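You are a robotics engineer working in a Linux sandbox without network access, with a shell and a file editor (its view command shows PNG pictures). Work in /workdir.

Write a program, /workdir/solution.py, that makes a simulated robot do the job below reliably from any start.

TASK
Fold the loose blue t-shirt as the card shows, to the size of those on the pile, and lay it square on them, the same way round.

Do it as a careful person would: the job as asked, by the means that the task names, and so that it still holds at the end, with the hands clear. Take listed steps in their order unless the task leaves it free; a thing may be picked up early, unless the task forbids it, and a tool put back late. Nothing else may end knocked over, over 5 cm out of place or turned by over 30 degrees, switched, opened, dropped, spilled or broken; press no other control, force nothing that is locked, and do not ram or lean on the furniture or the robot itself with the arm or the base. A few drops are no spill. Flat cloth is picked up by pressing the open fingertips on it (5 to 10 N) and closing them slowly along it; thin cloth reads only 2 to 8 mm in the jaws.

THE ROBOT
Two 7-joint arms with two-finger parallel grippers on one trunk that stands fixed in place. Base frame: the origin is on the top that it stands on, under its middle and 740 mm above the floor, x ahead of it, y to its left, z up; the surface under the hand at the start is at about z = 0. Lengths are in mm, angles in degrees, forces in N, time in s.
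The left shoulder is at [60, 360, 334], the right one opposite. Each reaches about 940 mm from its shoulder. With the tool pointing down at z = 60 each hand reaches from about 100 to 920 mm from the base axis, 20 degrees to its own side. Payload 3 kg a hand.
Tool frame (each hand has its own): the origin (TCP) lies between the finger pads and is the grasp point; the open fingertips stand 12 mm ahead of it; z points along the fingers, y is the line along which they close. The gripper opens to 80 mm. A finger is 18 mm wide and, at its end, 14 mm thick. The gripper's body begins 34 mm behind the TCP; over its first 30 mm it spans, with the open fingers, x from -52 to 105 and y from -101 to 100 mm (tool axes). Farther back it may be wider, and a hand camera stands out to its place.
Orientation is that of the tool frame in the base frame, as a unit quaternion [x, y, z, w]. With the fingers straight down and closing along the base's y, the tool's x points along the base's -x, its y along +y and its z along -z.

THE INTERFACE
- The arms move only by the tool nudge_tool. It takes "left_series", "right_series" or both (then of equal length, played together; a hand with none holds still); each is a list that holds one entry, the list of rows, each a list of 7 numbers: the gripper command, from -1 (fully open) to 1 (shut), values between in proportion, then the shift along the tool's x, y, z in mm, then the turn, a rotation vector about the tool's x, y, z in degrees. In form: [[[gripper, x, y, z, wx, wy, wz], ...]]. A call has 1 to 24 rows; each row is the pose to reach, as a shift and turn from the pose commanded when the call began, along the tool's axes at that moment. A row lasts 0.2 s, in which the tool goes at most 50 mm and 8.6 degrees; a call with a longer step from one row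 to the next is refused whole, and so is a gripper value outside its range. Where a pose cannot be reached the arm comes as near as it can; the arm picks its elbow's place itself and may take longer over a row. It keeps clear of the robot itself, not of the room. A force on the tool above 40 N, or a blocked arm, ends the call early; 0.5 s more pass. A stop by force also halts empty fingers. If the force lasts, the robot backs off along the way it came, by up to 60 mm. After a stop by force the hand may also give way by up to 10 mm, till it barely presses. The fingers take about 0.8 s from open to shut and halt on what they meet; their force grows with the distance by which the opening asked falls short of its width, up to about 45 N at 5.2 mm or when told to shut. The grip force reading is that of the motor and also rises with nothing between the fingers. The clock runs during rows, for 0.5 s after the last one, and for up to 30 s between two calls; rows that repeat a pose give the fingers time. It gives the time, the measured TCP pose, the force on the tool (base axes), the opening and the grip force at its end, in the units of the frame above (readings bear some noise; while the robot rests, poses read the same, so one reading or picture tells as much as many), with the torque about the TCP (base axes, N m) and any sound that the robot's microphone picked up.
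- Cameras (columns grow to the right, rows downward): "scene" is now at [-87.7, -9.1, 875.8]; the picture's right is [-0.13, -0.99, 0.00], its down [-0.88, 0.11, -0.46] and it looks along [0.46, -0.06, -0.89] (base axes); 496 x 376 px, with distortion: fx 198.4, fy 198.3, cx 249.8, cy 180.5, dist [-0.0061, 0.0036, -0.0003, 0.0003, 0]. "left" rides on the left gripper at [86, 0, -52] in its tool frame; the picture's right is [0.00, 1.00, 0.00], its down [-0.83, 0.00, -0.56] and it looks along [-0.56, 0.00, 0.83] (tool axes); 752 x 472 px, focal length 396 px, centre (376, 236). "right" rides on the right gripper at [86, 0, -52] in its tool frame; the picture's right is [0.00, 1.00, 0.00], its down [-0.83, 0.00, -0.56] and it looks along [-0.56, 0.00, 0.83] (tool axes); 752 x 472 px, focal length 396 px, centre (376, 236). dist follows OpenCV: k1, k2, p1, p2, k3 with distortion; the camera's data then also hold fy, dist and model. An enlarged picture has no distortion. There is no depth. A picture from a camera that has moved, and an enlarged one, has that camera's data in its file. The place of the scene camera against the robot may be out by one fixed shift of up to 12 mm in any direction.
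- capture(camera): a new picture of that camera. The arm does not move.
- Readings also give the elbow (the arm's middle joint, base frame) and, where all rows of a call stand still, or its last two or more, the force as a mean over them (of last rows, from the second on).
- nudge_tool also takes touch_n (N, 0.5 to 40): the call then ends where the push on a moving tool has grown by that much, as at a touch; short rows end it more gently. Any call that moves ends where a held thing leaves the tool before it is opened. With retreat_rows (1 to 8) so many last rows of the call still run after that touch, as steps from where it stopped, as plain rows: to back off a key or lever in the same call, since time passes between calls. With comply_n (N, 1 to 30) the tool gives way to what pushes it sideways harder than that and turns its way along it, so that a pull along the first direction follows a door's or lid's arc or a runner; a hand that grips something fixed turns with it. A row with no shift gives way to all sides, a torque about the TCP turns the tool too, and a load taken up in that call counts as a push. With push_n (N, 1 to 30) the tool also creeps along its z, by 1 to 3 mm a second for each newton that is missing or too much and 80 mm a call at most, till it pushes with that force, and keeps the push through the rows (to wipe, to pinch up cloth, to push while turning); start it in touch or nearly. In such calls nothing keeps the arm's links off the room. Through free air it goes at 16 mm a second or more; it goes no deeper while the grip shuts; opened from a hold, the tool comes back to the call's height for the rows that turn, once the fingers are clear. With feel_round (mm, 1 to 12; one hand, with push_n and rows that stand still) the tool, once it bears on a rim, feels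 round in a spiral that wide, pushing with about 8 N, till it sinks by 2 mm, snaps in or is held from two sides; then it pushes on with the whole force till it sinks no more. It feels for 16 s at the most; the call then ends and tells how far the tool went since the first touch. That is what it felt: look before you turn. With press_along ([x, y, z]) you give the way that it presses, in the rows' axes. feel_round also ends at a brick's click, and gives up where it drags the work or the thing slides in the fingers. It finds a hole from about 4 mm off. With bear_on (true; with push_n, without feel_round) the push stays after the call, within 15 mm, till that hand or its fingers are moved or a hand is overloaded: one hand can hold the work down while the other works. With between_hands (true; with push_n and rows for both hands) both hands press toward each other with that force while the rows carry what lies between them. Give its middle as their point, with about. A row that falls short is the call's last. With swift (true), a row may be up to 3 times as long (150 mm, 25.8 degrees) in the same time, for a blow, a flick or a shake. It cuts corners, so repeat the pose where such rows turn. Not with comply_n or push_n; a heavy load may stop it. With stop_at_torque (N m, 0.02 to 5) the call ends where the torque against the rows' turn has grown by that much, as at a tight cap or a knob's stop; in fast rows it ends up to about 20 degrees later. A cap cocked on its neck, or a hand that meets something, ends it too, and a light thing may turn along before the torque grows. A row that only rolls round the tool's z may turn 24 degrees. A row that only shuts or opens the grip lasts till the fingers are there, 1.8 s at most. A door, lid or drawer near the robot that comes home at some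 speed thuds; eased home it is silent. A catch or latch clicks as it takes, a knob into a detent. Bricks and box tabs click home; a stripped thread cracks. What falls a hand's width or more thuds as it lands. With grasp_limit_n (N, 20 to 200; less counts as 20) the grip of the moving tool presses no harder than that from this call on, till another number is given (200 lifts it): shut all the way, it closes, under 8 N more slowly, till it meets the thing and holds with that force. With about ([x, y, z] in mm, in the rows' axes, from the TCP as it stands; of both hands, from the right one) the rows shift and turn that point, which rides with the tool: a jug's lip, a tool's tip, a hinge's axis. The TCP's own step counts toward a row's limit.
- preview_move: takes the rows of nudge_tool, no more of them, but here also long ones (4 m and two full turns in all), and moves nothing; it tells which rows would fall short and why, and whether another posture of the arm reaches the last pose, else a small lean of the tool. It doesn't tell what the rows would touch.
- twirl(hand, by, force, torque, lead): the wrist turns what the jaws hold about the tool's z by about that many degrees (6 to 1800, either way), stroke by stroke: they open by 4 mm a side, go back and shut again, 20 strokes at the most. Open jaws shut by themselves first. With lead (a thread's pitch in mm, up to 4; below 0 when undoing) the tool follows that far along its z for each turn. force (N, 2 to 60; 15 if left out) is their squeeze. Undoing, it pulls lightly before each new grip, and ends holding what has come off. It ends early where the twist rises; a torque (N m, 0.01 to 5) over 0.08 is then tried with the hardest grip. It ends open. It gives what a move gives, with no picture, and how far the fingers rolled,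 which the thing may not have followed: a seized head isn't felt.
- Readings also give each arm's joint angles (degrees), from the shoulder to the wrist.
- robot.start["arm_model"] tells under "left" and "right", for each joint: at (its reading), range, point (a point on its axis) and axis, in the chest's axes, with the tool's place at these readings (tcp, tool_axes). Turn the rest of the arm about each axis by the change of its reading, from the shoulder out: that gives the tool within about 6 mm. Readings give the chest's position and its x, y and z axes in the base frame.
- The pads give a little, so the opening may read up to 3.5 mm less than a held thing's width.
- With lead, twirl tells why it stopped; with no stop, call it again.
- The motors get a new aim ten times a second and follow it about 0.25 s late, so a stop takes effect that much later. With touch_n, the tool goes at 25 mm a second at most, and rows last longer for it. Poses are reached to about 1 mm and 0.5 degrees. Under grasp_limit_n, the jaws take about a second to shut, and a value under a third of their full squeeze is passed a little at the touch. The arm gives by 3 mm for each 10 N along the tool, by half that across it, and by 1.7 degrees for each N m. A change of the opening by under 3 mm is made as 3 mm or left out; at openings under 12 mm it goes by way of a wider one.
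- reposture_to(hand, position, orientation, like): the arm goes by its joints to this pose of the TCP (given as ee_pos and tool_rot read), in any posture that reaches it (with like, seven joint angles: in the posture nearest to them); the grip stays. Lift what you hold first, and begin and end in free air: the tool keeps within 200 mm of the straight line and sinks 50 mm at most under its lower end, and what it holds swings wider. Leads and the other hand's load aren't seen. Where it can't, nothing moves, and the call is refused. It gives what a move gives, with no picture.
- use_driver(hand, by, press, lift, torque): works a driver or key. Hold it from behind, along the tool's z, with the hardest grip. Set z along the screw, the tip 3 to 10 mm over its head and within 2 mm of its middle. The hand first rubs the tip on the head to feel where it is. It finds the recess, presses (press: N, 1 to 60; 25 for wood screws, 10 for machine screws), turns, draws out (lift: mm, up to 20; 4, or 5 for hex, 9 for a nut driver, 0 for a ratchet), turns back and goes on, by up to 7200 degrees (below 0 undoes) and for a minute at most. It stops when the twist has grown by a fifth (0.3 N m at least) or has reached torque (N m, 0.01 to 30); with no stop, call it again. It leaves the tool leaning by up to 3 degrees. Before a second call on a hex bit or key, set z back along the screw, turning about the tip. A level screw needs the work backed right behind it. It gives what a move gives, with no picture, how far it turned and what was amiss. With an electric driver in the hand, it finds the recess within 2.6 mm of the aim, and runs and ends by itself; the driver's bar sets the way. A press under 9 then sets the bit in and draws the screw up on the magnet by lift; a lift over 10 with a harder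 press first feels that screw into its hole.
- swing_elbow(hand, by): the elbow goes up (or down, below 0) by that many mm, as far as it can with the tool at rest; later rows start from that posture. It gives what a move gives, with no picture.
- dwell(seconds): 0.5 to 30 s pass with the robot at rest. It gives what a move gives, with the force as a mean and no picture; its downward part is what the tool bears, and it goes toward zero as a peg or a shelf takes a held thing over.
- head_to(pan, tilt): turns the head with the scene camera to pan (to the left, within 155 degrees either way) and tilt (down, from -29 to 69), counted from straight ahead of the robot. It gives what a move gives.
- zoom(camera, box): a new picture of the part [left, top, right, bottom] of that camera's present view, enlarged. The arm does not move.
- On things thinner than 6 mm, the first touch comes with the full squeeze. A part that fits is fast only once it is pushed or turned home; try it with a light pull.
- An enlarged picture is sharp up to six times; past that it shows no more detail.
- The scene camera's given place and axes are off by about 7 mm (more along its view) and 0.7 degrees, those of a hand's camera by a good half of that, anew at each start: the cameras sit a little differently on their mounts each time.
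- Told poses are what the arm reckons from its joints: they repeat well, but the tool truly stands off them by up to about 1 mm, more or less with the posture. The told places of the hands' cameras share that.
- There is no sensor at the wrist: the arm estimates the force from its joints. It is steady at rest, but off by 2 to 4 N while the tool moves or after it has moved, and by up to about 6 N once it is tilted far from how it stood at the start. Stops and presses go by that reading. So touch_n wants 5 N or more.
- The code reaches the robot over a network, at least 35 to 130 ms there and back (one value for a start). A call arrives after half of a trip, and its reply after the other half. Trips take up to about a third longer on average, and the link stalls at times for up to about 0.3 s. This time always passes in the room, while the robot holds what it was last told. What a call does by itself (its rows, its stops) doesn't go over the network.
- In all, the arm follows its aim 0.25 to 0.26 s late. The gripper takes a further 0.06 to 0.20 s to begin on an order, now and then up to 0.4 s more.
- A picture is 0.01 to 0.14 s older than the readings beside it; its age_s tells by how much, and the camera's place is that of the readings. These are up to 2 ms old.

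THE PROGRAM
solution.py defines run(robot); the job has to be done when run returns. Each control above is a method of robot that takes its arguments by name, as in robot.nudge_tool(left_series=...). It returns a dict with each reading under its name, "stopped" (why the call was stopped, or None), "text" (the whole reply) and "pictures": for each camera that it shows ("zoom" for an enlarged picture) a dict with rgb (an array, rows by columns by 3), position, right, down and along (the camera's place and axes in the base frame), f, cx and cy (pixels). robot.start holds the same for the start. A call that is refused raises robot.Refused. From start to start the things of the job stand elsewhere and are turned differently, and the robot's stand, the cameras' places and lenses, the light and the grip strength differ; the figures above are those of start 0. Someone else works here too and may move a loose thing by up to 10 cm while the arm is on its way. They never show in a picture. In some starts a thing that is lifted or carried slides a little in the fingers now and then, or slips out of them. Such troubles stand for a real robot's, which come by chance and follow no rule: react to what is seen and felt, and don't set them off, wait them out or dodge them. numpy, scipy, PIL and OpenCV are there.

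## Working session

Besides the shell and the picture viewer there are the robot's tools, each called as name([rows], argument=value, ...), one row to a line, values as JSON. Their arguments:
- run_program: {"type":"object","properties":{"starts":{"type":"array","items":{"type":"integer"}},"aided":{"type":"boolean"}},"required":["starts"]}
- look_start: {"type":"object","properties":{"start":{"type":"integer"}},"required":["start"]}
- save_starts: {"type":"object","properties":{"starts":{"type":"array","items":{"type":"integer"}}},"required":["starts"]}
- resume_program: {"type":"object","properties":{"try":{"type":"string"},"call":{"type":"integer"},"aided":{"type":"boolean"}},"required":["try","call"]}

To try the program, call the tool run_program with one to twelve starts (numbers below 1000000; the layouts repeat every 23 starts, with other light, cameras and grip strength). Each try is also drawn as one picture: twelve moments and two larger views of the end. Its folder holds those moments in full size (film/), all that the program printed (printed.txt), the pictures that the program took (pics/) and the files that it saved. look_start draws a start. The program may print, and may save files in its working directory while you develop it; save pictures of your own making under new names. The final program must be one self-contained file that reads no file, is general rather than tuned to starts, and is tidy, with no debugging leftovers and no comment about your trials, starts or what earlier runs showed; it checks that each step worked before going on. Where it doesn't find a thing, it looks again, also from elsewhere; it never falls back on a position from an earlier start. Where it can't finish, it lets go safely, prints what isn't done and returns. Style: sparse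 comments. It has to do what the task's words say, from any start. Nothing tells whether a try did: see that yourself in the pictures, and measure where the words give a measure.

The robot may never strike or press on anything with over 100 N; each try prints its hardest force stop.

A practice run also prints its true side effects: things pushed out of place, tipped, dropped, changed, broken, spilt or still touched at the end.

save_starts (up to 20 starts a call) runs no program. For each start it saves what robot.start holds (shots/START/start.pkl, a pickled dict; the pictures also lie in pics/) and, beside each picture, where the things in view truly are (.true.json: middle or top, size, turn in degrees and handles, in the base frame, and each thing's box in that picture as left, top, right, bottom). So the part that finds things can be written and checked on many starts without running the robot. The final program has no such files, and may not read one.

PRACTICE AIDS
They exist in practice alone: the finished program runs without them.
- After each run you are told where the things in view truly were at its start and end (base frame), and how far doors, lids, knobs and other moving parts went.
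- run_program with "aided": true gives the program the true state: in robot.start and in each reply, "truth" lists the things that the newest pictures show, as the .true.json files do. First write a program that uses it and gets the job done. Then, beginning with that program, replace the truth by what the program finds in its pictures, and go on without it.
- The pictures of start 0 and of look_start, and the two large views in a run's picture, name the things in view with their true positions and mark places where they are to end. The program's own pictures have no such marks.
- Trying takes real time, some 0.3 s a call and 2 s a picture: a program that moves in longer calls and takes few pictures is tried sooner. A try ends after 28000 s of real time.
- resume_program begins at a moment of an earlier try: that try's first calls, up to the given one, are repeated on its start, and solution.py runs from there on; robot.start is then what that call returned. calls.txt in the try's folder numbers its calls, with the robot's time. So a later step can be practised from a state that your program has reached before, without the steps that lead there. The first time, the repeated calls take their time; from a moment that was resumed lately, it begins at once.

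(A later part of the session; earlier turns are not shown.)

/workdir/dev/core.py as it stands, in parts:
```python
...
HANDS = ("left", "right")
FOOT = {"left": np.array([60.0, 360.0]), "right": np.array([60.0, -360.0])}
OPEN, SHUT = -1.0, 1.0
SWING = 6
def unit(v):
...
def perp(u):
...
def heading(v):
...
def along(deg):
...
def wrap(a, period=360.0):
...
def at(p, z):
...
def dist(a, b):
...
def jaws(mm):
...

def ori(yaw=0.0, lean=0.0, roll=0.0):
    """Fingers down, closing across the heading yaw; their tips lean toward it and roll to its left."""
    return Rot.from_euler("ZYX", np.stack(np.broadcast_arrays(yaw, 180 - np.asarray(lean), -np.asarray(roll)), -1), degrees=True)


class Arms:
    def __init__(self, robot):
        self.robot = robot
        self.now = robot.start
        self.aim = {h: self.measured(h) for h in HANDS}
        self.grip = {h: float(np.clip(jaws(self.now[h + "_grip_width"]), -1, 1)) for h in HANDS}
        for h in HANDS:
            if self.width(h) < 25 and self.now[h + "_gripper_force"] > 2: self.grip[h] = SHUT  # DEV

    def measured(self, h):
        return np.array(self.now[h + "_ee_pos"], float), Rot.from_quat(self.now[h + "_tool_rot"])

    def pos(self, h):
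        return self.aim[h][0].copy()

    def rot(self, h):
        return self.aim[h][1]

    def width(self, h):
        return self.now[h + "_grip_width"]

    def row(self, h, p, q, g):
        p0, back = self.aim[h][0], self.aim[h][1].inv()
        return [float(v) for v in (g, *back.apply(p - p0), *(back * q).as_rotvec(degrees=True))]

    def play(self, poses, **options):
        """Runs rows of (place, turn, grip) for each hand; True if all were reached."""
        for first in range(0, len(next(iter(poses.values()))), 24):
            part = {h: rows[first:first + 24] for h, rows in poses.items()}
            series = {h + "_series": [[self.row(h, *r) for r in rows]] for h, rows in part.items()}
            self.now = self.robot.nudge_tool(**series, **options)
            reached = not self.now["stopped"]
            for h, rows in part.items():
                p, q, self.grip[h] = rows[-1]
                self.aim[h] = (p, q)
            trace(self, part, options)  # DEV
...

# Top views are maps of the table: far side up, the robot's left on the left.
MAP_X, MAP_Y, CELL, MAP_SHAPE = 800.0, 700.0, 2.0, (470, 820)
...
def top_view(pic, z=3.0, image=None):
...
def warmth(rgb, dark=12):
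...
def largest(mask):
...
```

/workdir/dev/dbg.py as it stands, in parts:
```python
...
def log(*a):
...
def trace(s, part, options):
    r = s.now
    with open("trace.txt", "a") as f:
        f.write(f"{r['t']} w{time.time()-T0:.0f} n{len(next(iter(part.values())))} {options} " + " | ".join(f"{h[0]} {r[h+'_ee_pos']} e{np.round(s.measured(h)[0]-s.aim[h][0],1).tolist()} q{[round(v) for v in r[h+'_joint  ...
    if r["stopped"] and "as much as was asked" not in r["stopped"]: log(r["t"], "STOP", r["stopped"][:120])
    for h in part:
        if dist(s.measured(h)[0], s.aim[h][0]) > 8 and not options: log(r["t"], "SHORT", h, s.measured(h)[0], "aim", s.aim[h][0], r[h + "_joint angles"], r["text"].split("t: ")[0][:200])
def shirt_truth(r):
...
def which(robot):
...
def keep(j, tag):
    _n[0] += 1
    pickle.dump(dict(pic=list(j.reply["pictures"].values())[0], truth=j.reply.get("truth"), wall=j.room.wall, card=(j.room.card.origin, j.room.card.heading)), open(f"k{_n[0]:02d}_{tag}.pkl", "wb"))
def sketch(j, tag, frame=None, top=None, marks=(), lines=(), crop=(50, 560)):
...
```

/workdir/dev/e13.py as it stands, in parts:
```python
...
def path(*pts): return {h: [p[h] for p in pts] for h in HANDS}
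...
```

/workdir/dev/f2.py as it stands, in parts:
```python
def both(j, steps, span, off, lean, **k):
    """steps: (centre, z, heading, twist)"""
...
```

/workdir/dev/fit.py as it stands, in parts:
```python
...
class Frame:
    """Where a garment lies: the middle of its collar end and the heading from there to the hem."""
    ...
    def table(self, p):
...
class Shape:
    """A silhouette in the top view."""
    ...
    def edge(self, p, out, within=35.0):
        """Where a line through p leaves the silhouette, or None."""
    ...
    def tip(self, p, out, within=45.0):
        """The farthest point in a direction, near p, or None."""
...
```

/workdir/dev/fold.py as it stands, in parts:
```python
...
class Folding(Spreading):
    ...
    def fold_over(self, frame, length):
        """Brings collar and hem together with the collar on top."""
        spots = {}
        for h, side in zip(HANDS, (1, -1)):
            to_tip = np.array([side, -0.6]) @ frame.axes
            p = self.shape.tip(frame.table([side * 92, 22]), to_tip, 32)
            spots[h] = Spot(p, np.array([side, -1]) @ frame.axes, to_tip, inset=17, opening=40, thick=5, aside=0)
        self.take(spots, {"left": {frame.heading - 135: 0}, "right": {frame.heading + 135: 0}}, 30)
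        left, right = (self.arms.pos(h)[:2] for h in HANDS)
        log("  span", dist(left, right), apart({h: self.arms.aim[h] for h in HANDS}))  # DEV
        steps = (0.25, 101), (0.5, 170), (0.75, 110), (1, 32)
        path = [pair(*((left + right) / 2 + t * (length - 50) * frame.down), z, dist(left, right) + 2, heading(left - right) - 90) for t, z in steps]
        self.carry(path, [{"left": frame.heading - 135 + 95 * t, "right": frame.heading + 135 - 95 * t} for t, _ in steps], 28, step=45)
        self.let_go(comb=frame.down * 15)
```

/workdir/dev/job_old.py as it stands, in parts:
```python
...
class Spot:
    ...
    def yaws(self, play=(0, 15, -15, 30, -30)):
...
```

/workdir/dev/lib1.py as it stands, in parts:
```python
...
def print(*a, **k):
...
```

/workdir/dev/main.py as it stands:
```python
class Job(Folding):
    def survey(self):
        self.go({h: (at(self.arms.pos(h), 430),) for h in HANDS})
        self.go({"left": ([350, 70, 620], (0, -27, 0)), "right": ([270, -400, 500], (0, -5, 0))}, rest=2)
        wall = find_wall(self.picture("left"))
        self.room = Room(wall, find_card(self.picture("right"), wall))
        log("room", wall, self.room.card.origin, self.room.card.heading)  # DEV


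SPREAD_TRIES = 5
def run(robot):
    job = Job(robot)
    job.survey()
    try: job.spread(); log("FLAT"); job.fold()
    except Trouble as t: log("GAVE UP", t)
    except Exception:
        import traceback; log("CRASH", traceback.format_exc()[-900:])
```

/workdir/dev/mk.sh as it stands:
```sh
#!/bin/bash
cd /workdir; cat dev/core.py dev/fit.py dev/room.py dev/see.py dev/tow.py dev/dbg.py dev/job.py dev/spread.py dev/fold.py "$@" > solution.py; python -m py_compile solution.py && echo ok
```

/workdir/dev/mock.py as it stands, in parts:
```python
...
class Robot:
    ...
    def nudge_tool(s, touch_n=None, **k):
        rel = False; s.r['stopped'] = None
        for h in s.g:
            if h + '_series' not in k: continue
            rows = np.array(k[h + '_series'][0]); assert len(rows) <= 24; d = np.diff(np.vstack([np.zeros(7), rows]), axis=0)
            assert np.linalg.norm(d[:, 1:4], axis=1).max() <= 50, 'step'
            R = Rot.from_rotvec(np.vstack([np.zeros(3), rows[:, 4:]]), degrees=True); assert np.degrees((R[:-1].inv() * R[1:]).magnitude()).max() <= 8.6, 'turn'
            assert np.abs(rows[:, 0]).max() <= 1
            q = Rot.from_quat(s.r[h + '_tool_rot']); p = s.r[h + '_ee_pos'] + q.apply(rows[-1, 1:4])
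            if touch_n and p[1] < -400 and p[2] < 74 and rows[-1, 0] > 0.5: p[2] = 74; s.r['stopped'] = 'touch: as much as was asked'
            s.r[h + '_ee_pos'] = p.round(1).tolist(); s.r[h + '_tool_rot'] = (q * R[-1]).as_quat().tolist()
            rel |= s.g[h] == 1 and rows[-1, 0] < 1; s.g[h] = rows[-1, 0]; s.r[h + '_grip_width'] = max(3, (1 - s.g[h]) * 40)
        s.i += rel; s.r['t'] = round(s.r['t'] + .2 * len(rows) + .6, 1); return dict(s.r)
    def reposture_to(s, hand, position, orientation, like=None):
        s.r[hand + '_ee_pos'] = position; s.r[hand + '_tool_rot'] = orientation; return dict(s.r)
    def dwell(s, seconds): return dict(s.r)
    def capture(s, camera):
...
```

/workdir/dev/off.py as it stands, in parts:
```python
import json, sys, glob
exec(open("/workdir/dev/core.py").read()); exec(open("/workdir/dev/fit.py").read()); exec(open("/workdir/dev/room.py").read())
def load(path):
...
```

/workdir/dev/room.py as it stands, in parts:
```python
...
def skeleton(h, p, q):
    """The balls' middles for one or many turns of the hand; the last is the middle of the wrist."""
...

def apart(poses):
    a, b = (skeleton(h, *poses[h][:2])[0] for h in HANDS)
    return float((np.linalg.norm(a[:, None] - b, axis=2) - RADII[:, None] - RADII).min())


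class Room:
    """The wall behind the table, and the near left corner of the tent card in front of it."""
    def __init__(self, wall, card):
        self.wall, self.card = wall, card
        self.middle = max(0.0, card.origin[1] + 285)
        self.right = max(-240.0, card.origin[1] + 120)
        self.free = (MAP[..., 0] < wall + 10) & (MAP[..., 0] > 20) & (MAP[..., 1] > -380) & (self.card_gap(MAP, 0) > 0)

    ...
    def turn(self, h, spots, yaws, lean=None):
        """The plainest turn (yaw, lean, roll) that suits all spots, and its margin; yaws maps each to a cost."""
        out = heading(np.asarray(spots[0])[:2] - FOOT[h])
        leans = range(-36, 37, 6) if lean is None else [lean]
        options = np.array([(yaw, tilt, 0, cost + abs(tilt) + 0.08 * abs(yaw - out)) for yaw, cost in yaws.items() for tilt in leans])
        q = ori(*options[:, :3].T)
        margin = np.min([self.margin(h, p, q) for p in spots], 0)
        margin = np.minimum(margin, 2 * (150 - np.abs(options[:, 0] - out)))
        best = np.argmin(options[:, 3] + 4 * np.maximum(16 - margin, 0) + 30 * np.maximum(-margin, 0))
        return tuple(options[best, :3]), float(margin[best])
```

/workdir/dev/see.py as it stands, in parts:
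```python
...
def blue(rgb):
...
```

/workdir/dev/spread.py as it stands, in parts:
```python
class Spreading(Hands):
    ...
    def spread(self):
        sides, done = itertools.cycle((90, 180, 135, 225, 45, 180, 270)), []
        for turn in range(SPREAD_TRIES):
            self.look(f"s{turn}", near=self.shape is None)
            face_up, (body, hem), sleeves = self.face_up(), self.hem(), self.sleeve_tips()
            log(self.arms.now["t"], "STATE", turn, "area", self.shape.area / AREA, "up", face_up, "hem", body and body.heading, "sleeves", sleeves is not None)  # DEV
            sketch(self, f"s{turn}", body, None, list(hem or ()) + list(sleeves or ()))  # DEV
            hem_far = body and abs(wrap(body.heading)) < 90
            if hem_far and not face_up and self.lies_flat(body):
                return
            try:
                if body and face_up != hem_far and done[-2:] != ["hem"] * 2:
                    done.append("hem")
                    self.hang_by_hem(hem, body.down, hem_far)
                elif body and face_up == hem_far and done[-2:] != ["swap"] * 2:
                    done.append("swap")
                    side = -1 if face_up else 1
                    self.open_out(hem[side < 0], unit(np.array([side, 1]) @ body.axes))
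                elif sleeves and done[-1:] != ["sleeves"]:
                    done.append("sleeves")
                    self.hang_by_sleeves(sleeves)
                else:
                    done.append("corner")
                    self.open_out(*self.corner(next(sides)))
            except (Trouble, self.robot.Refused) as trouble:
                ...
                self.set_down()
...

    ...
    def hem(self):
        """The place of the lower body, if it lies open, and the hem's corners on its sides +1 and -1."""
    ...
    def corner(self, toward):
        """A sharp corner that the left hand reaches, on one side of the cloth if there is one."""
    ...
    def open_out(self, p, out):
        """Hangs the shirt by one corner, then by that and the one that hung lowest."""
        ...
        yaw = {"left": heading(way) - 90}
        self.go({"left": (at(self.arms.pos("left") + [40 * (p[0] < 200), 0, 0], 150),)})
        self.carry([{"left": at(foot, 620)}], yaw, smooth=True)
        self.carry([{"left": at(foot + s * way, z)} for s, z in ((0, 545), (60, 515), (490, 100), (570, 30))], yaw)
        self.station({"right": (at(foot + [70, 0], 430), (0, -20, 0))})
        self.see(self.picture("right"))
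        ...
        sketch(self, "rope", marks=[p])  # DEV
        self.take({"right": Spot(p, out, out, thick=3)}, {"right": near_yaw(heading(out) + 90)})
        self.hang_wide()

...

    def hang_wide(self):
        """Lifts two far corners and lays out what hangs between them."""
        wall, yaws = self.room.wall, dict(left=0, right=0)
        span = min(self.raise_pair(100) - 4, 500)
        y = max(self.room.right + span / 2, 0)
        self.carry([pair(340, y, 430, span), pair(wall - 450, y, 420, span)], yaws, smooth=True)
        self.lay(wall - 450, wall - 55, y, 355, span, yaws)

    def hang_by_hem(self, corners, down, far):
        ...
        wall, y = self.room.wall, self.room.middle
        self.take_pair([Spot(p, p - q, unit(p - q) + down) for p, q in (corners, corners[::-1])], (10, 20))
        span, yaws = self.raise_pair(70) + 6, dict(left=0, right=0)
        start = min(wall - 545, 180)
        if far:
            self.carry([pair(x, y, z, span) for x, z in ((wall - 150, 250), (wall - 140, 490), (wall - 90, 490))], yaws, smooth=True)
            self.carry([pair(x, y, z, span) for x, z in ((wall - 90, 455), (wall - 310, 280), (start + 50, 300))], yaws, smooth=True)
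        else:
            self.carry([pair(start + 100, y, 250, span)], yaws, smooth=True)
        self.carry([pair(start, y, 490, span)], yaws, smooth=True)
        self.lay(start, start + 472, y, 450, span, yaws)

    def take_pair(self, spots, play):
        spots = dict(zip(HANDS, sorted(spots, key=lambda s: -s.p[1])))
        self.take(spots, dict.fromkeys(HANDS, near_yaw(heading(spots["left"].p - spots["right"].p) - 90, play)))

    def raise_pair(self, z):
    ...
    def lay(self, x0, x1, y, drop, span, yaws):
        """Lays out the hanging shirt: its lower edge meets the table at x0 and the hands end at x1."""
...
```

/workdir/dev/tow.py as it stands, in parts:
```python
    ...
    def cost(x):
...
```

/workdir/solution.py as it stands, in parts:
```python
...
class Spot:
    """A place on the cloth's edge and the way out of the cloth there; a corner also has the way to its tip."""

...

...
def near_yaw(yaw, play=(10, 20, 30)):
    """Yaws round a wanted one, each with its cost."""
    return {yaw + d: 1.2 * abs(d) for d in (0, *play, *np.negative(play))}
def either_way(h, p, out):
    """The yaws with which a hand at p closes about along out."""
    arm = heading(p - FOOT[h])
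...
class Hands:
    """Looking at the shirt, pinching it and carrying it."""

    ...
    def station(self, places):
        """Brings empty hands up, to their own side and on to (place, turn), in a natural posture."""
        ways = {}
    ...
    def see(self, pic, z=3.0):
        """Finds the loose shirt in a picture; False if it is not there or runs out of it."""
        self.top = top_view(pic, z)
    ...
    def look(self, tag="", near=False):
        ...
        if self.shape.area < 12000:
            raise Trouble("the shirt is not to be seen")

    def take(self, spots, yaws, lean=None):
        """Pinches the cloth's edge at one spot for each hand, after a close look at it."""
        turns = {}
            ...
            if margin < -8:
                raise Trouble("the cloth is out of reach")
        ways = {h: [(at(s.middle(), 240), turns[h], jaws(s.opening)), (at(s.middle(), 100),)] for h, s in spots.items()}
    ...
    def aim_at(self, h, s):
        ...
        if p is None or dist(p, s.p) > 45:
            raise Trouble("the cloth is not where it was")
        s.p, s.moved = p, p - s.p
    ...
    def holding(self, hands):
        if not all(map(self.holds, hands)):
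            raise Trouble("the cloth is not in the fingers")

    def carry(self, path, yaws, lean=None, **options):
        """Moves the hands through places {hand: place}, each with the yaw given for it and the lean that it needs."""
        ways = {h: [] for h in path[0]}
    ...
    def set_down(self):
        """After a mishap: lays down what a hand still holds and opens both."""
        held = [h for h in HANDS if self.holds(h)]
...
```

```bash
cd /workdir; cp -r dev tmp/dev_045; python - <<'E'
import re
s=open('dev/core.py').read()
a=s.index('def ori('); b=s.index('# Top views are maps')
new='''def ori(yaw=0.0, lean=0.0, roll=0.0):
    """Fingers down, closing across the heading yaw; their tips lean toward it and roll to its left."""
    return Rot.from_euler("ZYX", np.stack(np.broadcast_arrays(yaw, 180 - np.asarray(lean), -np.asarray(roll)), -1), degrees=True)


class Trouble(Exception):
    """A step did not work; the job looks again and goes on from what it sees."""


class Arms:
    """Moves the hands. An aim is (x, y, z, yaw, lean, roll, grip); a waypoint is (place, turn, grip), where None keeps a value."""

    def __init__(self, robot):
        self.robot, self.now = robot, robot.start
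        self.aim = {h: np.r_[self.measured(h), np.clip(jaws(self.width(h)), -1, 1)] for h in HANDS}
        for h in HANDS:  # DEV
            if self.width(h) < 25 and self.now[h + "_gripper_force"] > 2: self.aim[h][6] = SHUT  # DEV

    def measured(self, h):
        yaw, pitch, roll = (Rot.from_quat(self.now[h + "_tool_rot"]) * ori().inv()).as_euler("ZYX", degrees=True)
        joints = self.now[h + "_joint angles"]
        wound = SIDE[h] * (joints[6] - joints[0])
        return np.r_[self.now[h + "_ee_pos"], wound + wrap(yaw - wound), -pitch, roll]

    def pos(self, h):
        return self.aim[h][:3].copy()

    def turn(self, h):
        return self.aim[h][3:5].copy()

    def width(self, h):
        return self.now[h + "_grip_width"]

    def holds(self, h):
        return self.aim[h][6] == SHUT and 0.9 < self.width(h) < 40

    def series(self, h, rows):
        back = ori(*self.aim[h][3:6]).inv()
        turns = (back * ori(*rows[:, 3:6].T)).as_rotvec(degrees=True)
        return [np.c_[rows[:, 6], back.apply(rows[:, :3] - self.pos(h)), turns].tolist()]

    def play(self, rows, **options):
        """Runs each hand's rows of aims; True if all were reached."""
        for first in range(0, max(map(len, rows.values())), 24):
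            part = {h: r[first:first + 24] for h, r in rows.items()}
            self.now = self.robot.nudge_tool(**{h + "_series": self.series(h, r) for h, r in part.items()}, **options)
            stop = self.now["stopped"]
            reached = not stop
            self.aim.update({h: r[-1].copy() for h, r in part.items()})
            trace(self, part, options)  # DEV
            for h, aim in self.aim.items():
                pose = self.measured(h)
                if dist(pose[:3], aim[:3]) > 12 or dist(wrap(pose[3:] - aim[3:6]), 0) > 6 or "now the measured one" in (stop or ""):
                    aim[:6], reached = pose, False
                elif stop and h in part:
                    aim[:3] = pose[:3]
            if not reached:
                return False
        return True

    def rows(self, ways, step=48.0):
        """Rows that take the hands through their waypoints together."""
        ways = {h: [way] if isinstance(way, tuple) else way for h, way in ways.items()}
        rows = {h: [self.aim[h]] for h in ways}
        for i in range(max(map(len, ways.values()))):
            goals = {h: rows[h][-1].copy() for h in ways}
            for h, way in ways.items():
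                for part, value in zip((slice(0, 3), slice(3, 5), 6), way[min(i, len(way) - 1)]):
                    if value is not None:
                        goals[h][part] = value
                goals[h][5] = 0
            legs = [goals[h] - rows[h][-1] for h in ways]
            n = int(np.ceil(max(max(dist(d[:3], 0) / step, (dist(d[3:5], 0) + abs(d[5])) / 8.3, 1) for d in legs)))
            for h in ways:
                leg = np.linspace(rows[h][-1], goals[h], n + 1)[1:]
                leg[:, 6] = goals[h][6]
                rows[h] += list(leg)
        return {h: np.array(r[1:]) for h, r in rows.items()}

    def move(self, ways, step=48.0, rest=0, smooth=False, **options):
        """A smooth move is averaged over one swing of the hanging shirt, which leaves that still."""
        rows = {h: np.vstack([r] + [r[-1]] * rest) for h, r in self.rows(ways, step).items()}
        if smooth:
            for h, r in rows.items():
                padded = np.vstack([self.aim[h]] * (SWING - 1) + [r] + [r[-1]] * (SWING - 1))
                rows[h] = np.array([np.r_[padded[i:i + SWING, :6].mean(0), r[-1, 6]] for i in range(len(r) + SWING - 1)])
        return self.play(rows, **options)

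    def go(self, ways, **options):
        if not self.move(ways, **options):
            raise Trouble("a move fell short")

    def reposture(self, h, p, turn):
        arm = heading(np.asarray(p[:2]) - FOOT[h])
        like = [float(v) for v in (-SIDE[h] * arm, -15, 0, 130, 0, 65, SIDE[h] * (turn[0] - arm))]
        log("  reposture", h)  # DEV
        self.now = self.robot.reposture_to(hand=h, position=[float(v) for v in p], orientation=ori(*turn).as_quat().tolist(), like=like)
        pose = self.measured(h)
        self.aim[h][:6] = np.r_[p, turn, 0] if dist(pose[:3], p) < 5 else pose


'''
s=s[:a]+new+s[b:]
s=s.replace('FOOT = {','SIDE = {"left": 1, "right": -1}\nFOOT = {')
open('dev/core.py','w').write(s)

s=open('dev/dbg.py').read()
s=s.replace("np.round(s.measured(h)[0]-s.aim[h][0],1)","np.round(s.measured(h)-s.aim[h][:6],0)")
s=s.replace("if dist(s.measured(h)[0], s.aim[h][0]) > 8 and not options: log(r[\"t\"], \"SHORT\", h, s.measured(h)[0], \"aim\", s.aim[h][0],","if dist(s.measured(h), s.aim[h][:6]) > 8 and not options: log(r[\"t\"], \"SHORT\", h, s.measured(h), \"aim\", s.aim[h][:6],")
open('dev/dbg.py','w').write(s)

s=open('dev/room.py').read()
s=s.replace('''        self.middle = max(0.0, card.origin[1] + 285)
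        self.right = max(-240.0, card.origin[1] + 120)
''','''        self.right = max(-240.0, card.origin[1] + 130, card.table([0, 200])[1] + 130)
        self.middle = max(0.0, self.right + 165)
''')
s=s.replace('''        options = np.array([(yaw, tilt, 0, cost + abs(tilt) + 0.08 * abs(yaw - out)) for yaw, cost in yaws.items() for tilt in leans])
        q = ori(*options[:, :3].T)
        margin = np.min([self.margin(h, p, q) for p in spots], 0)
        margin = np.minimum(margin, 2 * (150 - np.abs(options[:, 0] - out)))
        best = np.argmin(options[:, 3] + 4 * np.maximum(16 - margin, 0) + 30 * np.maximum(-margin, 0))
        return tuple(options[best, :3]), float(margin[best])''','''        yaw, tilt, cost = np.array([(yaw, tilt, cost) for yaw, cost in yaws.items() for tilt in leans], float).T
        wound = SIDE[h] * (yaw - out)
        margin = np.min([self.margin(h, p, ori(yaw, tilt)) for p in spots] + [2 * (105 - wound), 2 * (wound + 170)], 0)
        best = np.argmin(cost + abs(tilt) + 0.08 * abs(wound) + 4 * np.maximum(16 - margin, 0) + 30 * np.maximum(-margin, 0))
        return (yaw[best], tilt[best]), float(margin[best])''')
s=s.replace("The plainest turn (yaw, lean, roll)","The plainest turn (yaw, lean)")
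s=s.replace('''def apart(poses):
    a, b = (skeleton(h, *poses[h][:2])[0] for h in HANDS)''','''def apart(aims):
    a, b = (skeleton(h, aims[h][:3], ori(*aims[h][3:5]))[0] for h in HANDS)''')
open('dev/room.py','w').write(s)
E
cat > dev/job.py <<'E'


class Spot:
    """A place on the cloth's edge and the way out of the cloth there; a corner also has the way to its tip."""

    def __init__(self, p, out, tip=None, inset=12.0, opening=36.0, thick=2.4, aside=22.0):
        self.p, self.out, self.inset, self.opening, self.thick = np.array(p, float), unit(out), inset, opening, thick
        self.tip = None if tip is None else unit(tip)
        self.aside = np.zeros(2) if tip is None else aside * (self.tip - self.out * (self.tip @ self.out))
        self.moved = np.zeros(2)

    def middle(self):
        return self.p - self.inset * self.out - self.aside


def near_yaw(yaw, play=(10, 20, 30)):
    """Yaws round a wanted one, each with its cost."""
    return {yaw + d: 1.2 * abs(d) for d in (0, *play, *np.negative(play))}


def either_way(h, p, out, play=(15, 30, 45)):
    """The yaws with which a hand at p closes about along out."""
    mid = heading(p - FOOT[h]) - 30 * SIDE[h]
    return {mid + wrap(yaw - mid): cost for s in (90, -90) for yaw, cost in near_yaw(heading(out) + s, play).items()}


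def pair(x, y, z, span, down=0.0):
    half = perp(along(down)) * span / 2
    return {"left": at((x, y) + half, z), "right": at((x, y) - half, z)}


class Hands(Arms):
    """Looking at the shirt, pinching it and carrying it."""

    room = top = shape = None

    def station(self, places):
        """Brings empty hands up, to their own side and on to (place, turn), in a natural posture."""
        ways = {}
        for h, (goal, turn) in places.items():
            p = self.pos(h)
            ways[h] = [(at(p, max(p[2], 110)),), (goal, turn, OPEN)]
            if p[2] < 370:
                aside = [np.clip(p[0], 300, self.room.wall - 180), SIDE[h] * max(SIDE[h] * p[1], 130), 380]
                ways[h].insert(1, (aside, (self.turn(h) + turn) / 2, OPEN))
        self.move(ways, rest=1)
        for h, (goal, turn) in places.items():
            if abs(self.now[h + "_joint angles"][2]) > 45 or dist(self.aim[h][:5], np.r_[goal, turn]) > 5:
                self.reposture(h, goal, turn)

    def picture(self, h):
        self.reply = self.robot.capture(camera=h)  # DEV
        return self.reply["pictures"][h]  # DEV
        return self.robot.capture(camera=h)["pictures"][h]

    def see(self, pic, z=3.0):
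        """Finds the loose shirt in a picture; False if it is not there or runs out of it."""
        self.top = top_view(pic, z)
        mask = ndi.binary_fill_holes(largest(blue(self.top) & self.room.free))
        self.shape = Shape(mask)
        shown = top_view(pic, z, np.ones(np.shape(pic["rgb"])[:2], np.uint8)) > 0
        return self.shape.area > 12000 and shown[ndi.binary_dilation(mask, iterations=3)].all()

    def look(self, tag="", near=False):
        far = self.room.wall - 290
        for x, y in [(far, 70), (340, 70), (340, -90), (far, 240)][near:]:
            self.station({"left": ([x, y, 620], (0, -27)), "right": ([360, -420, 430], (0, 0))})
            whole = self.see(self.picture("left"))
            keep(self, tag)  # DEV
            if whole:
                return
        if self.shape.area < 12000:
            raise Trouble("the shirt is not to be seen")

    def approach(self, h, spot, yaws, lean):
        turn, margin = self.room.turn(h, [at(spot.middle(), 14), at(spot.middle(), 100)], yaws, lean)
        log("  take", h, spot.middle(), np.array(turn), margin)  # DEV
        if margin < -8:
            raise Trouble("the cloth is out of reach")
        return turn

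    def take(self, spots, yaws, lean=None):
        """Pinches the cloth's edge at one spot for each hand, after a close look at it."""
        turns = {h: self.approach(h, s, yaws[h], lean) for h, s in spots.items()}
        ways = {h: [(at(s.middle(), 240), turns[h], jaws(s.opening)), (at(s.middle(), 100),)] for h, s in spots.items()}
        if len(spots) == 2 and (spots["left"].p - spots["right"].p)[1] < 100:
            first = max(HANDS, key=lambda h: spots[h].p[0])
            if first == "right":
                self.go({"left": ([330, 260, 420], (0, 0))})
            self.go({first: ways.pop(first)})
        self.go(ways, rest=1)
        for h, s in spots.items():
            self.aim_at(h, s)
            turns[h] = self.approach(h, s, {turns[h][0]: 0}, lean)
        low = {h: 12 * np.cos(np.radians(t[1])) + 9 * abs(np.sin(np.radians(t[1]))) + spots[h].thick - 1.6 for h, t in turns.items()}
        self.go({h: (at(s.middle(), low[h] + 22), turns[h]) for h, s in spots.items()})
        down = {h: [(at(s.middle(), low[h] + z),) for z in (10, 5, 0)] for h, s in spots.items()}
        if not self.move(down, touch_n=16):
            for h in spots:
                if self.now[h + "_wrist_force"][2] < 10:
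                    self.move({h: down[h][-1]}, step=5, touch_n=12)
        self.go({h: (None, None, SHUT) for h in spots}, rest=1)
        log("  pinch", self.now["t"], {h: (self.now[h + "_ee_pos"], self.width(h), self.now[h + "_wrist_force"][2]) for h in spots})  # DEV
        self.holding(spots)

    def aim_at(self, h, s):
        top = top_view(self.picture(h), s.thick)
        close = Shape(blue(top))
        shift = self.shape.shift(close.mask, warmth(top) > 0.1, s.p)
        p = close.edge(s.p + shift, s.out) if s.tip is None else close.tip(s.p + shift, s.tip, 30)
        log("  fine", h, shift, None if p is None else p - s.p)  # DEV
        if p is None or dist(p, s.p) > 45:
            raise Trouble("the cloth is not where it was")
        s.p, s.moved = p, p - s.p

    def holding(self, hands):
        if not all(map(self.holds, hands)):
            raise Trouble("the cloth is not in the fingers")

    def carry(self, path, yaws, lean=None, **options):
        """Moves the hands through places {hand: place}, each with the yaw given for it and the lean that it needs."""
        ways = {h: [] for h in path[0]}
        for places, yaw in zip(path, yaws if isinstance(yaws, list) else [yaws] * len(path)):
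            for h in ways:
                turn, margin = self.room.turn(h, [places[h]], {yaw[h]: 0}, lean)
                if margin < 5: log("  tight", h, places[h], np.array(turn), margin)  # DEV
                ways[h].append((places[h], turn))
        self.go(ways, **options)
        self.holding(ways)

    def let_go(self, hands=HANDS, comb=(0, 0)):
        self.go({h: [(None, None, jaws(26)), (self.pos(h) + at(comb, 2),), (self.pos(h) + at(comb, 45),)] for h in hands})

    def set_down(self):
        """After a mishap: lays down what a hand still holds and opens both."""
        held = [h for h in HANDS if self.holds(h)]
        high = [h for h in held if self.pos(h)[2] > 120]
        if len(held) == 1 and high:
            h, other = HANDS[::SIDE[held[0]]]
            self.station({other: ([360, -420 * SIDE[h], 430], (0, 0))})
            self.move({h: [([380, -20 * SIDE[h], self.pos(h)[2]], (0, 0)), ([400, 60 + 160 * SIDE[h], 40],)]})
        elif high:
            x = np.mean([self.pos(h)[0] for h in held])
            self.move({h: (at(self.pos(h) + [np.clip(x, 330, 520) - x, 0, 0], 60),) for h in held})
        self.move({h: [(None, None, jaws(40)), (self.pos(h) + [0, 0, 50],)] for h in HANDS})
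E
sed -i 's/self\.arms\.aim\[h\] for h in HANDS/self.aim[h] for h in HANDS/; s/self\.arms\./self./g; s/self\.arms\.pos/self.pos/g; s/(0, -20, 0)/(0, -20)/; s/(0, -27, 0)/(0, -27)/; s/(0, -5, 0)/(0, -5)/' dev/spread.py dev/fold.py dev/main.py; grep -n "arms" dev/spread.py dev/fold.py dev/main.py
grep -h "pinch\|take right" runs/045_start11/log.txt | head -4; sed -n 12,16p runs/045_start11/trace.txt | cut -c1-250
cat > tmp/t21.py <<'E'
exec(open('/workdir/dev/off.py').read())
R=Room(680,Frame((440,-500),0))
for x,y in ((250,160),(282,160),(330,160),(300,240),(330,240),(250,240)):
    print((x,y),[(yaw,R.turn('left',[at((x,y),14),at((x,y),100)],{yaw:0})[0][1],round(R.turn('left',[at((x,y),14),at((x,y),100)],{yaw:0})[1])) for yaw in (-135,-90,-60,-45,0,30,45)])
for x,y,z in ((135,165,490),(135,240,490),(180,240,490),(185,165,428),(607,165,24),(620,165,24)):
    print((x,y,z),[(yaw,R.turn('left',[(x,y,z)],{yaw:0})[0][1],round(R.turn('left',[(x,y,z)],{yaw:0})[1])) for yaw in (-135,-90,-60,-45,0,30,45)])
E
python tmp/t21.py | sed 's/np.float64//g'
```

```text
  pinch 16.0 {'left': ([143.3, 115.6, 20.8], 2.4, -0.6)}
  take right [346.6, -56.9] [-22.8, 0.0, 0.0] 56.0
  pinch 34.7 {'right': ([350.0, -58.2, 14.8], 2.6, 5.8)}
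  take right [327.3, 4.5] [-2.0, 0.0, 0.0] 56.0
28.0 w180 n9 {} r [339.5, -98.1, 429.9] e[-0.5, 0.2, -0.1] q[1, -26, 29, 124, 21, 96, 25] w79.9 g0.0 F[-0.4, -1.7, 0.0]
30.7 w207 n9 {} r [346.9, -56.7, 99.8] e[0.3, 0.2, -0.2] q[-8, 11, 50, 152, -24, 22, 87] w35.5 g0.1 F[0.0, -1.3, -0.6]
31.9 w219 n2 {} r [349.2, -59.1, 35.5] e[0.5, 0.5, 0.1] q[7, 24, 30, 148, -46, 16, 103] w35.5 g0.0 F[0.2, -1.8, 0.5]
33.3 w233 n3 {'touch_n': 16} r [349.8, -58.7, 15.8] e[1.1, 0.9, 2.4] q[12, 27, 24, 146, -52, 14, 108] w35.5 g0.1 F[-0.5, -1.3, 5.8]
34.7 w249 n2 {} r [350.0, -58.2, 14.8] e[1.3, 1.4, 1.4] q[11, 27, 25, 146, -52, 14, 107] w2.6 g20.9 F[0.9, 1.2, 5.8]
(250, 160) [(-135, (-36.0), 11), (-90, (-18.0), 20), (-60, (-18.0), 34), (-45, (-18.0), 35), (0, (-18.0), 18), (30, (-30.0), 18), (45, (-36.0), 6)]
(282, 160) [(-135, (24.0), 14), (-90, (-12.0), 22), (-60, (-12.0), 33), (-45, (-12.0), 35), (0, (-12.0), 25), (30, (-18.0), 20), (45, (-30.0), 24)]
(330, 160) [(-135, (0.0), 27), (-90, (0.0), 27), (-60, (0.0), 27), (-45, (0.0), 27), (0, (0.0), 27), (30, (0.0), 27), (45, (0.0), 27)]
(300, 240) [(-135, (30.0), 10), (-90, (-30.0), 29), (-60, (-18.0), 19), (-45, (-18.0), 25), (0, (-18.0), 22), (30, (-24.0), 21), (45, (-30.0), 18)]
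(330, 240) [(-135, (18.0), 19), (-90, (-18.0), 22), (-60, (-12.0), 24), (-45, (-12.0), 29), (0, (-12.0), 28), (30, (-12.0), 16), (45, (-18.0), 19)]
(250, 240) [(-135, (36.0), -4), (-90, (-36.0), 14), (-60, (-30.0), 23), (-45, (-30.0), 30), (0, (-30.0), 20), (30, (-36.0), 8), (45, (-36.0), -4)]
(135, 165, 490) [(-135, (0.0), 100), (-90, (0.0), 100), (-60, (0.0), 78), (-45, (0.0), 72), (0, (0.0), 72), (30, (0.0), 12), (45, (0.0), -18)]
(135, 240, 490) [(-135, (0.0), 100), (-90, (0.0), 100), (-60, (0.0), 100), (-45, (0.0), 100), (0, (0.0), 94), (30, (0.0), 34), (45, (0.0), 4)]
(180, 240, 490) [(-135, (0.0), 100), (-90, (0.0), 100), (-60, (0.0), 100), (-45, (0.0), 100), (0, (0.0), 100), (30, (0.0), 60), (45, (0.0), 30)]
(185, 165, 428) [(-135, (0.0), 45), (-90, (0.0), 57), (-60, (0.0), 40), (-45, (0.0), 41), (0, (0.0), 58), (30, (0.0), 35), (45, (0.0), 5)]
(607, 165, 24) [(-135, (-36.0), 16), (-90, (0.0), -31), (-60, (36.0), -3), (-45, (30.0), 12), (0, (0.0), 19), (30, (12.0), 16), (45, (30.0), 12)]
(620, 165, 24) [(-135, (-36.0), 3), (-90, (0.0), -44), (-60, (36.0), -16), (-45, (36.0), 3), (0, (12.0), 18), (30, (30.0), 19), (45, (36.0), 3)]
```

```bash
cd /workdir; python - <<'E'
s=open('dev/spread.py').read()
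s=s.replace('''                if body and face_up != hem_far and done[-2:] != ["hem"] * 2:''','''                if body and not (face_up and hem_far) and done[-3:] != ["hem"] * 3:''')
s=s.replace('''                elif body and face_up == hem_far and done[-2:] != ["swap"] * 2:
                    done.append("swap")
                    side = -1 if face_up else 1
                    self.open_out(hem[side < 0], unit(np.array([side, 1]) @ body.axes))
''','''                elif body and face_up and hem_far:
                    done.append("swap")
                    self.open_out(*self.corner(270))
''')
s=s.replace('''{"right": near_yaw(heading(out) + 90)})
        self.hang_wide()''','''{"right": near_yaw(heading(out) + 90)})
        self.hang_wide(self.room.wall - 88)''')
s=s.replace('''(15, 30, 45))
        self.hang_wide()''','''(15, 30, 45))
        self.hang_wide(self.room.wall - 58)''')
s=s.replace('''    def hang_wide(self):
        """Lifts two far corners and lays out what hangs between them."""
        wall, yaws = self.room.wall, dict(left=0, right=0)''','''    def hang_wide(self, end):
        """Lifts two far corners and lays out what hangs between them."""
        yaws = dict(left=0, right=0)''')
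s=s.replace('''pair(wall - 450, y, 420, span)], yaws, smooth=True)
        self.lay(wall - 450, wall - 55, y, 355, span, yaws)''','''pair(end - 395, y, 420, span)], yaws, smooth=True)
        self.lay(end - 395, end, y, 355, span, yaws)''')
s=s.replace('''        self.take_pair([Spot(p, p - q, unit(p - q) + down) for p, q in (corners, corners[::-1])], (10, 20))
        span, yaws = self.raise_pair(70) + 6, dict(left=0, right=0)
        start = min(wall - 545, 180)
''','''        start = min(wall - 545, 180)
        if far:
            self.take_pair([Spot(p, p - q, unit(p - q) + down) for p, q in (corners, corners[::-1])], (10, 20))
            hang = end = 0
        else:
            pick, hang, end = [(45, 0, -40), (-135, -90, -40), (-90, -70, -40)][VARIANT[0]]
            corners = sorted(corners, key=lambda p: -p[1])
            tips = [unit(unit(p - q) + down) for p, q in (corners, corners[::-1])]
            spots = {h: Spot(p, down if pick == -90 else tip, tip, inset=12 if pick == -90 else 15, opening=36 if pick == -90 else 40, aside=16) for h, p, tip in zip(HANDS, corners, tips)}
            self.take(spots, {h: near_yaw(heading(-down) + SIDE[h] * pick, (10, 20)) for h in HANDS})
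        span, yaws = self.raise_pair(70) + (6 if far else 3), dict(left=hang, right=-hang)
''')
s=s.replace('''self.lay(start, start + 472, y, 450, span, yaws)''','''self.lay(start, start + 472, y, 450, span, [dict(left=a, right=-a) for a in (hang, hang, end, end)])''')
open('dev/spread.py','w').write(s)
s=open('dev/main.py').read()
s=s.replace("SPREAD_TRIES = 5","SPREAD_TRIES = 5\nVARIANT = [0]").replace("    job = Job(robot)\n","    job = Job(robot); VARIANT[0] = which(robot) % 3; log('variant', VARIANT)\n")
open('dev/main.py','w').write(s)
s=open('dev/mock.py').read()
s=s.replace("s.r[h + '_ee_pos'] = p.round(1).tolist();","""Rr = (q * R).as_matrix(); yw = np.degrees(np.unwrap(np.r_[np.arctan2(-q.as_matrix()[1, 0], -q.as_matrix()[0, 0]), np.arctan2(-Rr[:, 1, 0], -Rr[:, 0, 0])]))
            j = list(s.r[h + '_joint angles']); j[6] += G['SIDE'][h] * (yw[-1] - yw[0]); s.r[h + '_joint angles'] = j
            s.r[h + '_ee_pos'] = p.round(1).tolist();""")
s=s.replace("s.r[hand + '_ee_pos'] = position;","s.r[hand + '_joint angles'] = like; s.r[hand + '_ee_pos'] = position;")
open('dev/mock.py','w').write(s)
E
dev/mk.sh dev/main.py; for k in 3 4 11; do python dev/mock.py $k runs/043_start3/k03_s1.pkl runs/045_start14/k04_s2.pkl flat half strip pack; grep -vE "^  (hem|fine|pinch)" tmp/mock/log.txt | cut -c1-150; done
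```

```text
ok
variant [0]
room 678.0 [445.0, -500.7] -5.85
  sleeves []
5.2 STATE 0 area 0.2 up True hem None sleeves False
OPEN_OUT [142.0, 32.0] [-0.1, 1.0]
  take left [143.8, 16.1] [-173.7, 6.0] 19.05
  take left [144.9, 17.0] [-173.7, 6.0] 20.3
  take right [288.6, -68.9] [-22.3, 0.0] 56.0
  take right [287.8, -69.7] [-22.3, 0.0] 56.0
  span 500
  sleeves [0.82, 0.04, 0.82]
49.0 STATE 1 area 0.64 up False hem None sleeves True
SLEEVES [[596.1, 318.7], [282.5, -103.6]]
  take left [587.7, 307.5] [-36.6, 0.0] 15.37
  take right [290.9, -92.4] [-36.6, 0.0] 38.38
  take left [587.3, 307.9] [-36.6, 0.0] 15.74
  take right [290.4, -92.1] [-36.6, 0.0] 38.22
  span 494.16
  sleeves [0.0, 0.31]
70.4 STATE 2 area 0.75 up True hem 182.05 sleeves False
HEM [[343.1, -106.3], [327.3, 228.9]]
  take left [338.3, 218.8] [47.1, -12.0] 19.78
  take right [353.3, -95.2] [-42.9, 0.0] 39.96
  take left [338.8, 219.2] [47.1, -12.0] 20.12
  take right [353.1, -95.4] [-42.9, 0.0] 39.97
  span 317.96
  sleeves [1.0, 0.06, 0.01, 1.0]
93.2 STATE 3 area 1.0 up False hem 1.59 sleeves True
  flat 2.69 1.39 0.29 -0.29 0.1
FLAT
  take left [593.6, 179.8] [1.6, 0.0] 30.42
  take right [250.8, 258.9] [1.6, 0.0] 18.53
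  take left [594.5, 179.4] [1.6, 0.0] 29.51
  take right [250.8, 258.9] [1.6, 0.0] 18.53
  edges [103.9, -204.8] [103.8, -254.4] [103.2, -173.6] [104.3, -174.1] [104.2, -174.1]
  take right [602.3, -145.4] [1.6, 0.0] 21.68
  take left [265.5, -242.5] [1.6, 0.0] 37.45
  take right [604.0, -146.2] [1.6, 0.0] 19.98
  take left [263.8, -242.7] [1.6, 0.0] 36.07
  edges [103.9, -104.5] [103.8, -102.9] [103.2, -103.5] [104.3, -104.1] [104.2, -104.3]
  strip 473.0
  take left [186.4, 90.5] [-133.4, 30.0] -2.92
  take right [188.3, -76.6] [136.6, 30.0] 2.74
  take left [187.2, 91.3] [-133.4, 30.0] -2.95
  take right [190.7, -78.3] [136.6, 30.0] 2.95
  span 169.66 47.68
PACK [-103.7, 236.9] [103.6, 472.0] [207.4, 235.1]
variant [1]
room 738.0 [459.1, -347.6] -10.88
  sleeves []
5.0 STATE 0 area 0.21 up True hem None sleeves False
OPEN_OUT [210.0, -10.0] [-0.2, 1.0]
  take left [213.5, -25.6] [12.5, 0.0] 38.6
  take left [216.2, -23.3] [12.5, 0.0] 40.21
  take right [291.8, -71.5] [-29.2, 0.0] 49.26
  take right [290.9, -72.3] [-29.2, 0.0] 49.17
  span 500
  sleeves [0.83, 0.0, 0.82]
43.4 STATE 1 area 0.64 up False hem None sleeves True
SLEEVES [[596.1, 318.7], [282.5, -103.6]]
  take left [587.7, 307.5] [-36.6, 0.0] 56.0
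  take right [290.9, -92.4] [-36.6, 0.0] 38.38
  take left [587.3, 307.9] [-36.6, 0.0] 56.0
  take right [290.4, -92.1] [-36.6, 0.0] 38.22
  span 494.16
  sleeves [0.0]
64.4 STATE 2 area 0.75 up True hem 182.05 sleeves False
HEM [[343.1, -106.3], [327.3, 228.9]]
  take left [338.3, 218.8] [-132.9, 12.0] 19.78
  take right [353.3, -95.2] [137.1, 0.0] 56.0
  take left [337.2, 219.6] [-132.9, 12.0] 18.46
  take right [351.4, -93.9] [137.1, 0.0] 56.0
  span 316.78
  sleeves [1.0, 0.05, 1.0]
88.6 STATE 3 area 1.0 up False hem 1.58 sleeves True
  flat 2.7 1.5 0.34 -0.39 0.12
FLAT
  take left [653.6, 179.8] [1.5, 0.0] 30.42
  take right [310.8, 258.8] [1.5, 0.0] 56.0
  take left [654.5, 179.4] [1.5, 0.0] 29.52
  take right [310.8, 258.8] [1.5, 0.0] 56.0
  edges [104.0, -204.7] [103.9, -254.3] [103.3, -173.4] [104.6, -173.9] [104.2, -172.4]
  take right [662.9, -145.4] [1.5, 0.0] 21.11
  take left [325.5, -242.5] [1.5, 0.0] 56.0
  take right [664.0, -146.2] [1.5, 0.0] 19.98
  take left [323.8, -242.7] [1.5, 0.0] 56.0
  edges [104.0, -102.7] [103.9, -102.8] [103.3, -103.4] [104.6, -103.9] [104.2, -104.1]
  strip 473.0
  take left [245.2, 89.8] [-133.5, 30.0] 9.96
  take right [248.3, -76.6] [136.5, 30.0] 9.96
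  take left [247.2, 91.3] [-133.5, 30.0] 9.96
  take right [250.7, -78.3] [136.5, 30.0] 9.96
  span 169.66 47.68
PACK [-103.6, 236.9] [103.8, 472.1] [207.4, 235.1]
variant [2]
room 730.0 [406.9, -218.4] -3.93
  sleeves []
5.6 STATE 0 area 0.2 up True hem None sleeves False
OPEN_OUT [134.0, 128.0] [-0.3, 1.0]
  take left [138.2, 112.6] [0.3, -36.0] 23.55
  take left [138.2, 113.7] [0.3, -36.0] 22.65
  take right [299.5, -53.3] [-27.3, 0.0] 51.47
  take right [298.6, -54.1] [-27.3, 0.0] 51.4
  span 500
  sleeves [0.82, 0.08, 0.82]
44.6 STATE 1 area 0.64 up False hem None sleeves True
SLEEVES [[596.1, 318.7], [282.5, -103.6]]
  take left [587.7, 307.5] [-36.6, 0.0] 56.0
  take right [290.9, -92.4] [-36.6, 0.0] 38.38
  take left [587.3, 307.9] [-36.6, 0.0] 56.0
  take right [290.4, -92.1] [-36.6, 0.0] 38.22
  span 494.16
  sleeves []
66.0 STATE 2 area 0.75 up True hem 182.08 sleeves False
HEM [[343.1, -106.3], [327.3, 228.9]]
  take left [339.7, 218.1] [-87.9, -6.0] 16.18
  take right [354.7, -94.5] [92.1, 0.0] 55.93
  take left [339.5, 218.0] [-87.9, -6.0] 16.12
  take right [353.8, -94.1] [92.1, 0.0] 56.0
  span 315.37
  sleeves [1.0, 0.06, 0.01, 1.0]
89.4 STATE 3 area 1.0 up False hem 1.59 sleeves True
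  flat 2.69 1.39 0.29 -0.29 0.1
FLAT
  take left [645.6, 179.8] [1.6, 0.0] 30.42
  take right [302.8, 258.9] [1.6, 0.0] 56.0
  take left [646.5, 179.4] [1.6, 0.0] 29.51
  take right [302.8, 258.9] [1.6, 0.0] 56.0
  edges [103.9, -204.8] [103.8, -254.4] [103.2, -173.6] [104.3, -174.1] [104.2, -174.1]
  take right [654.3, -145.4] [1.6, -6.0] -13.25
GAVE UP the cloth is out of reach
```

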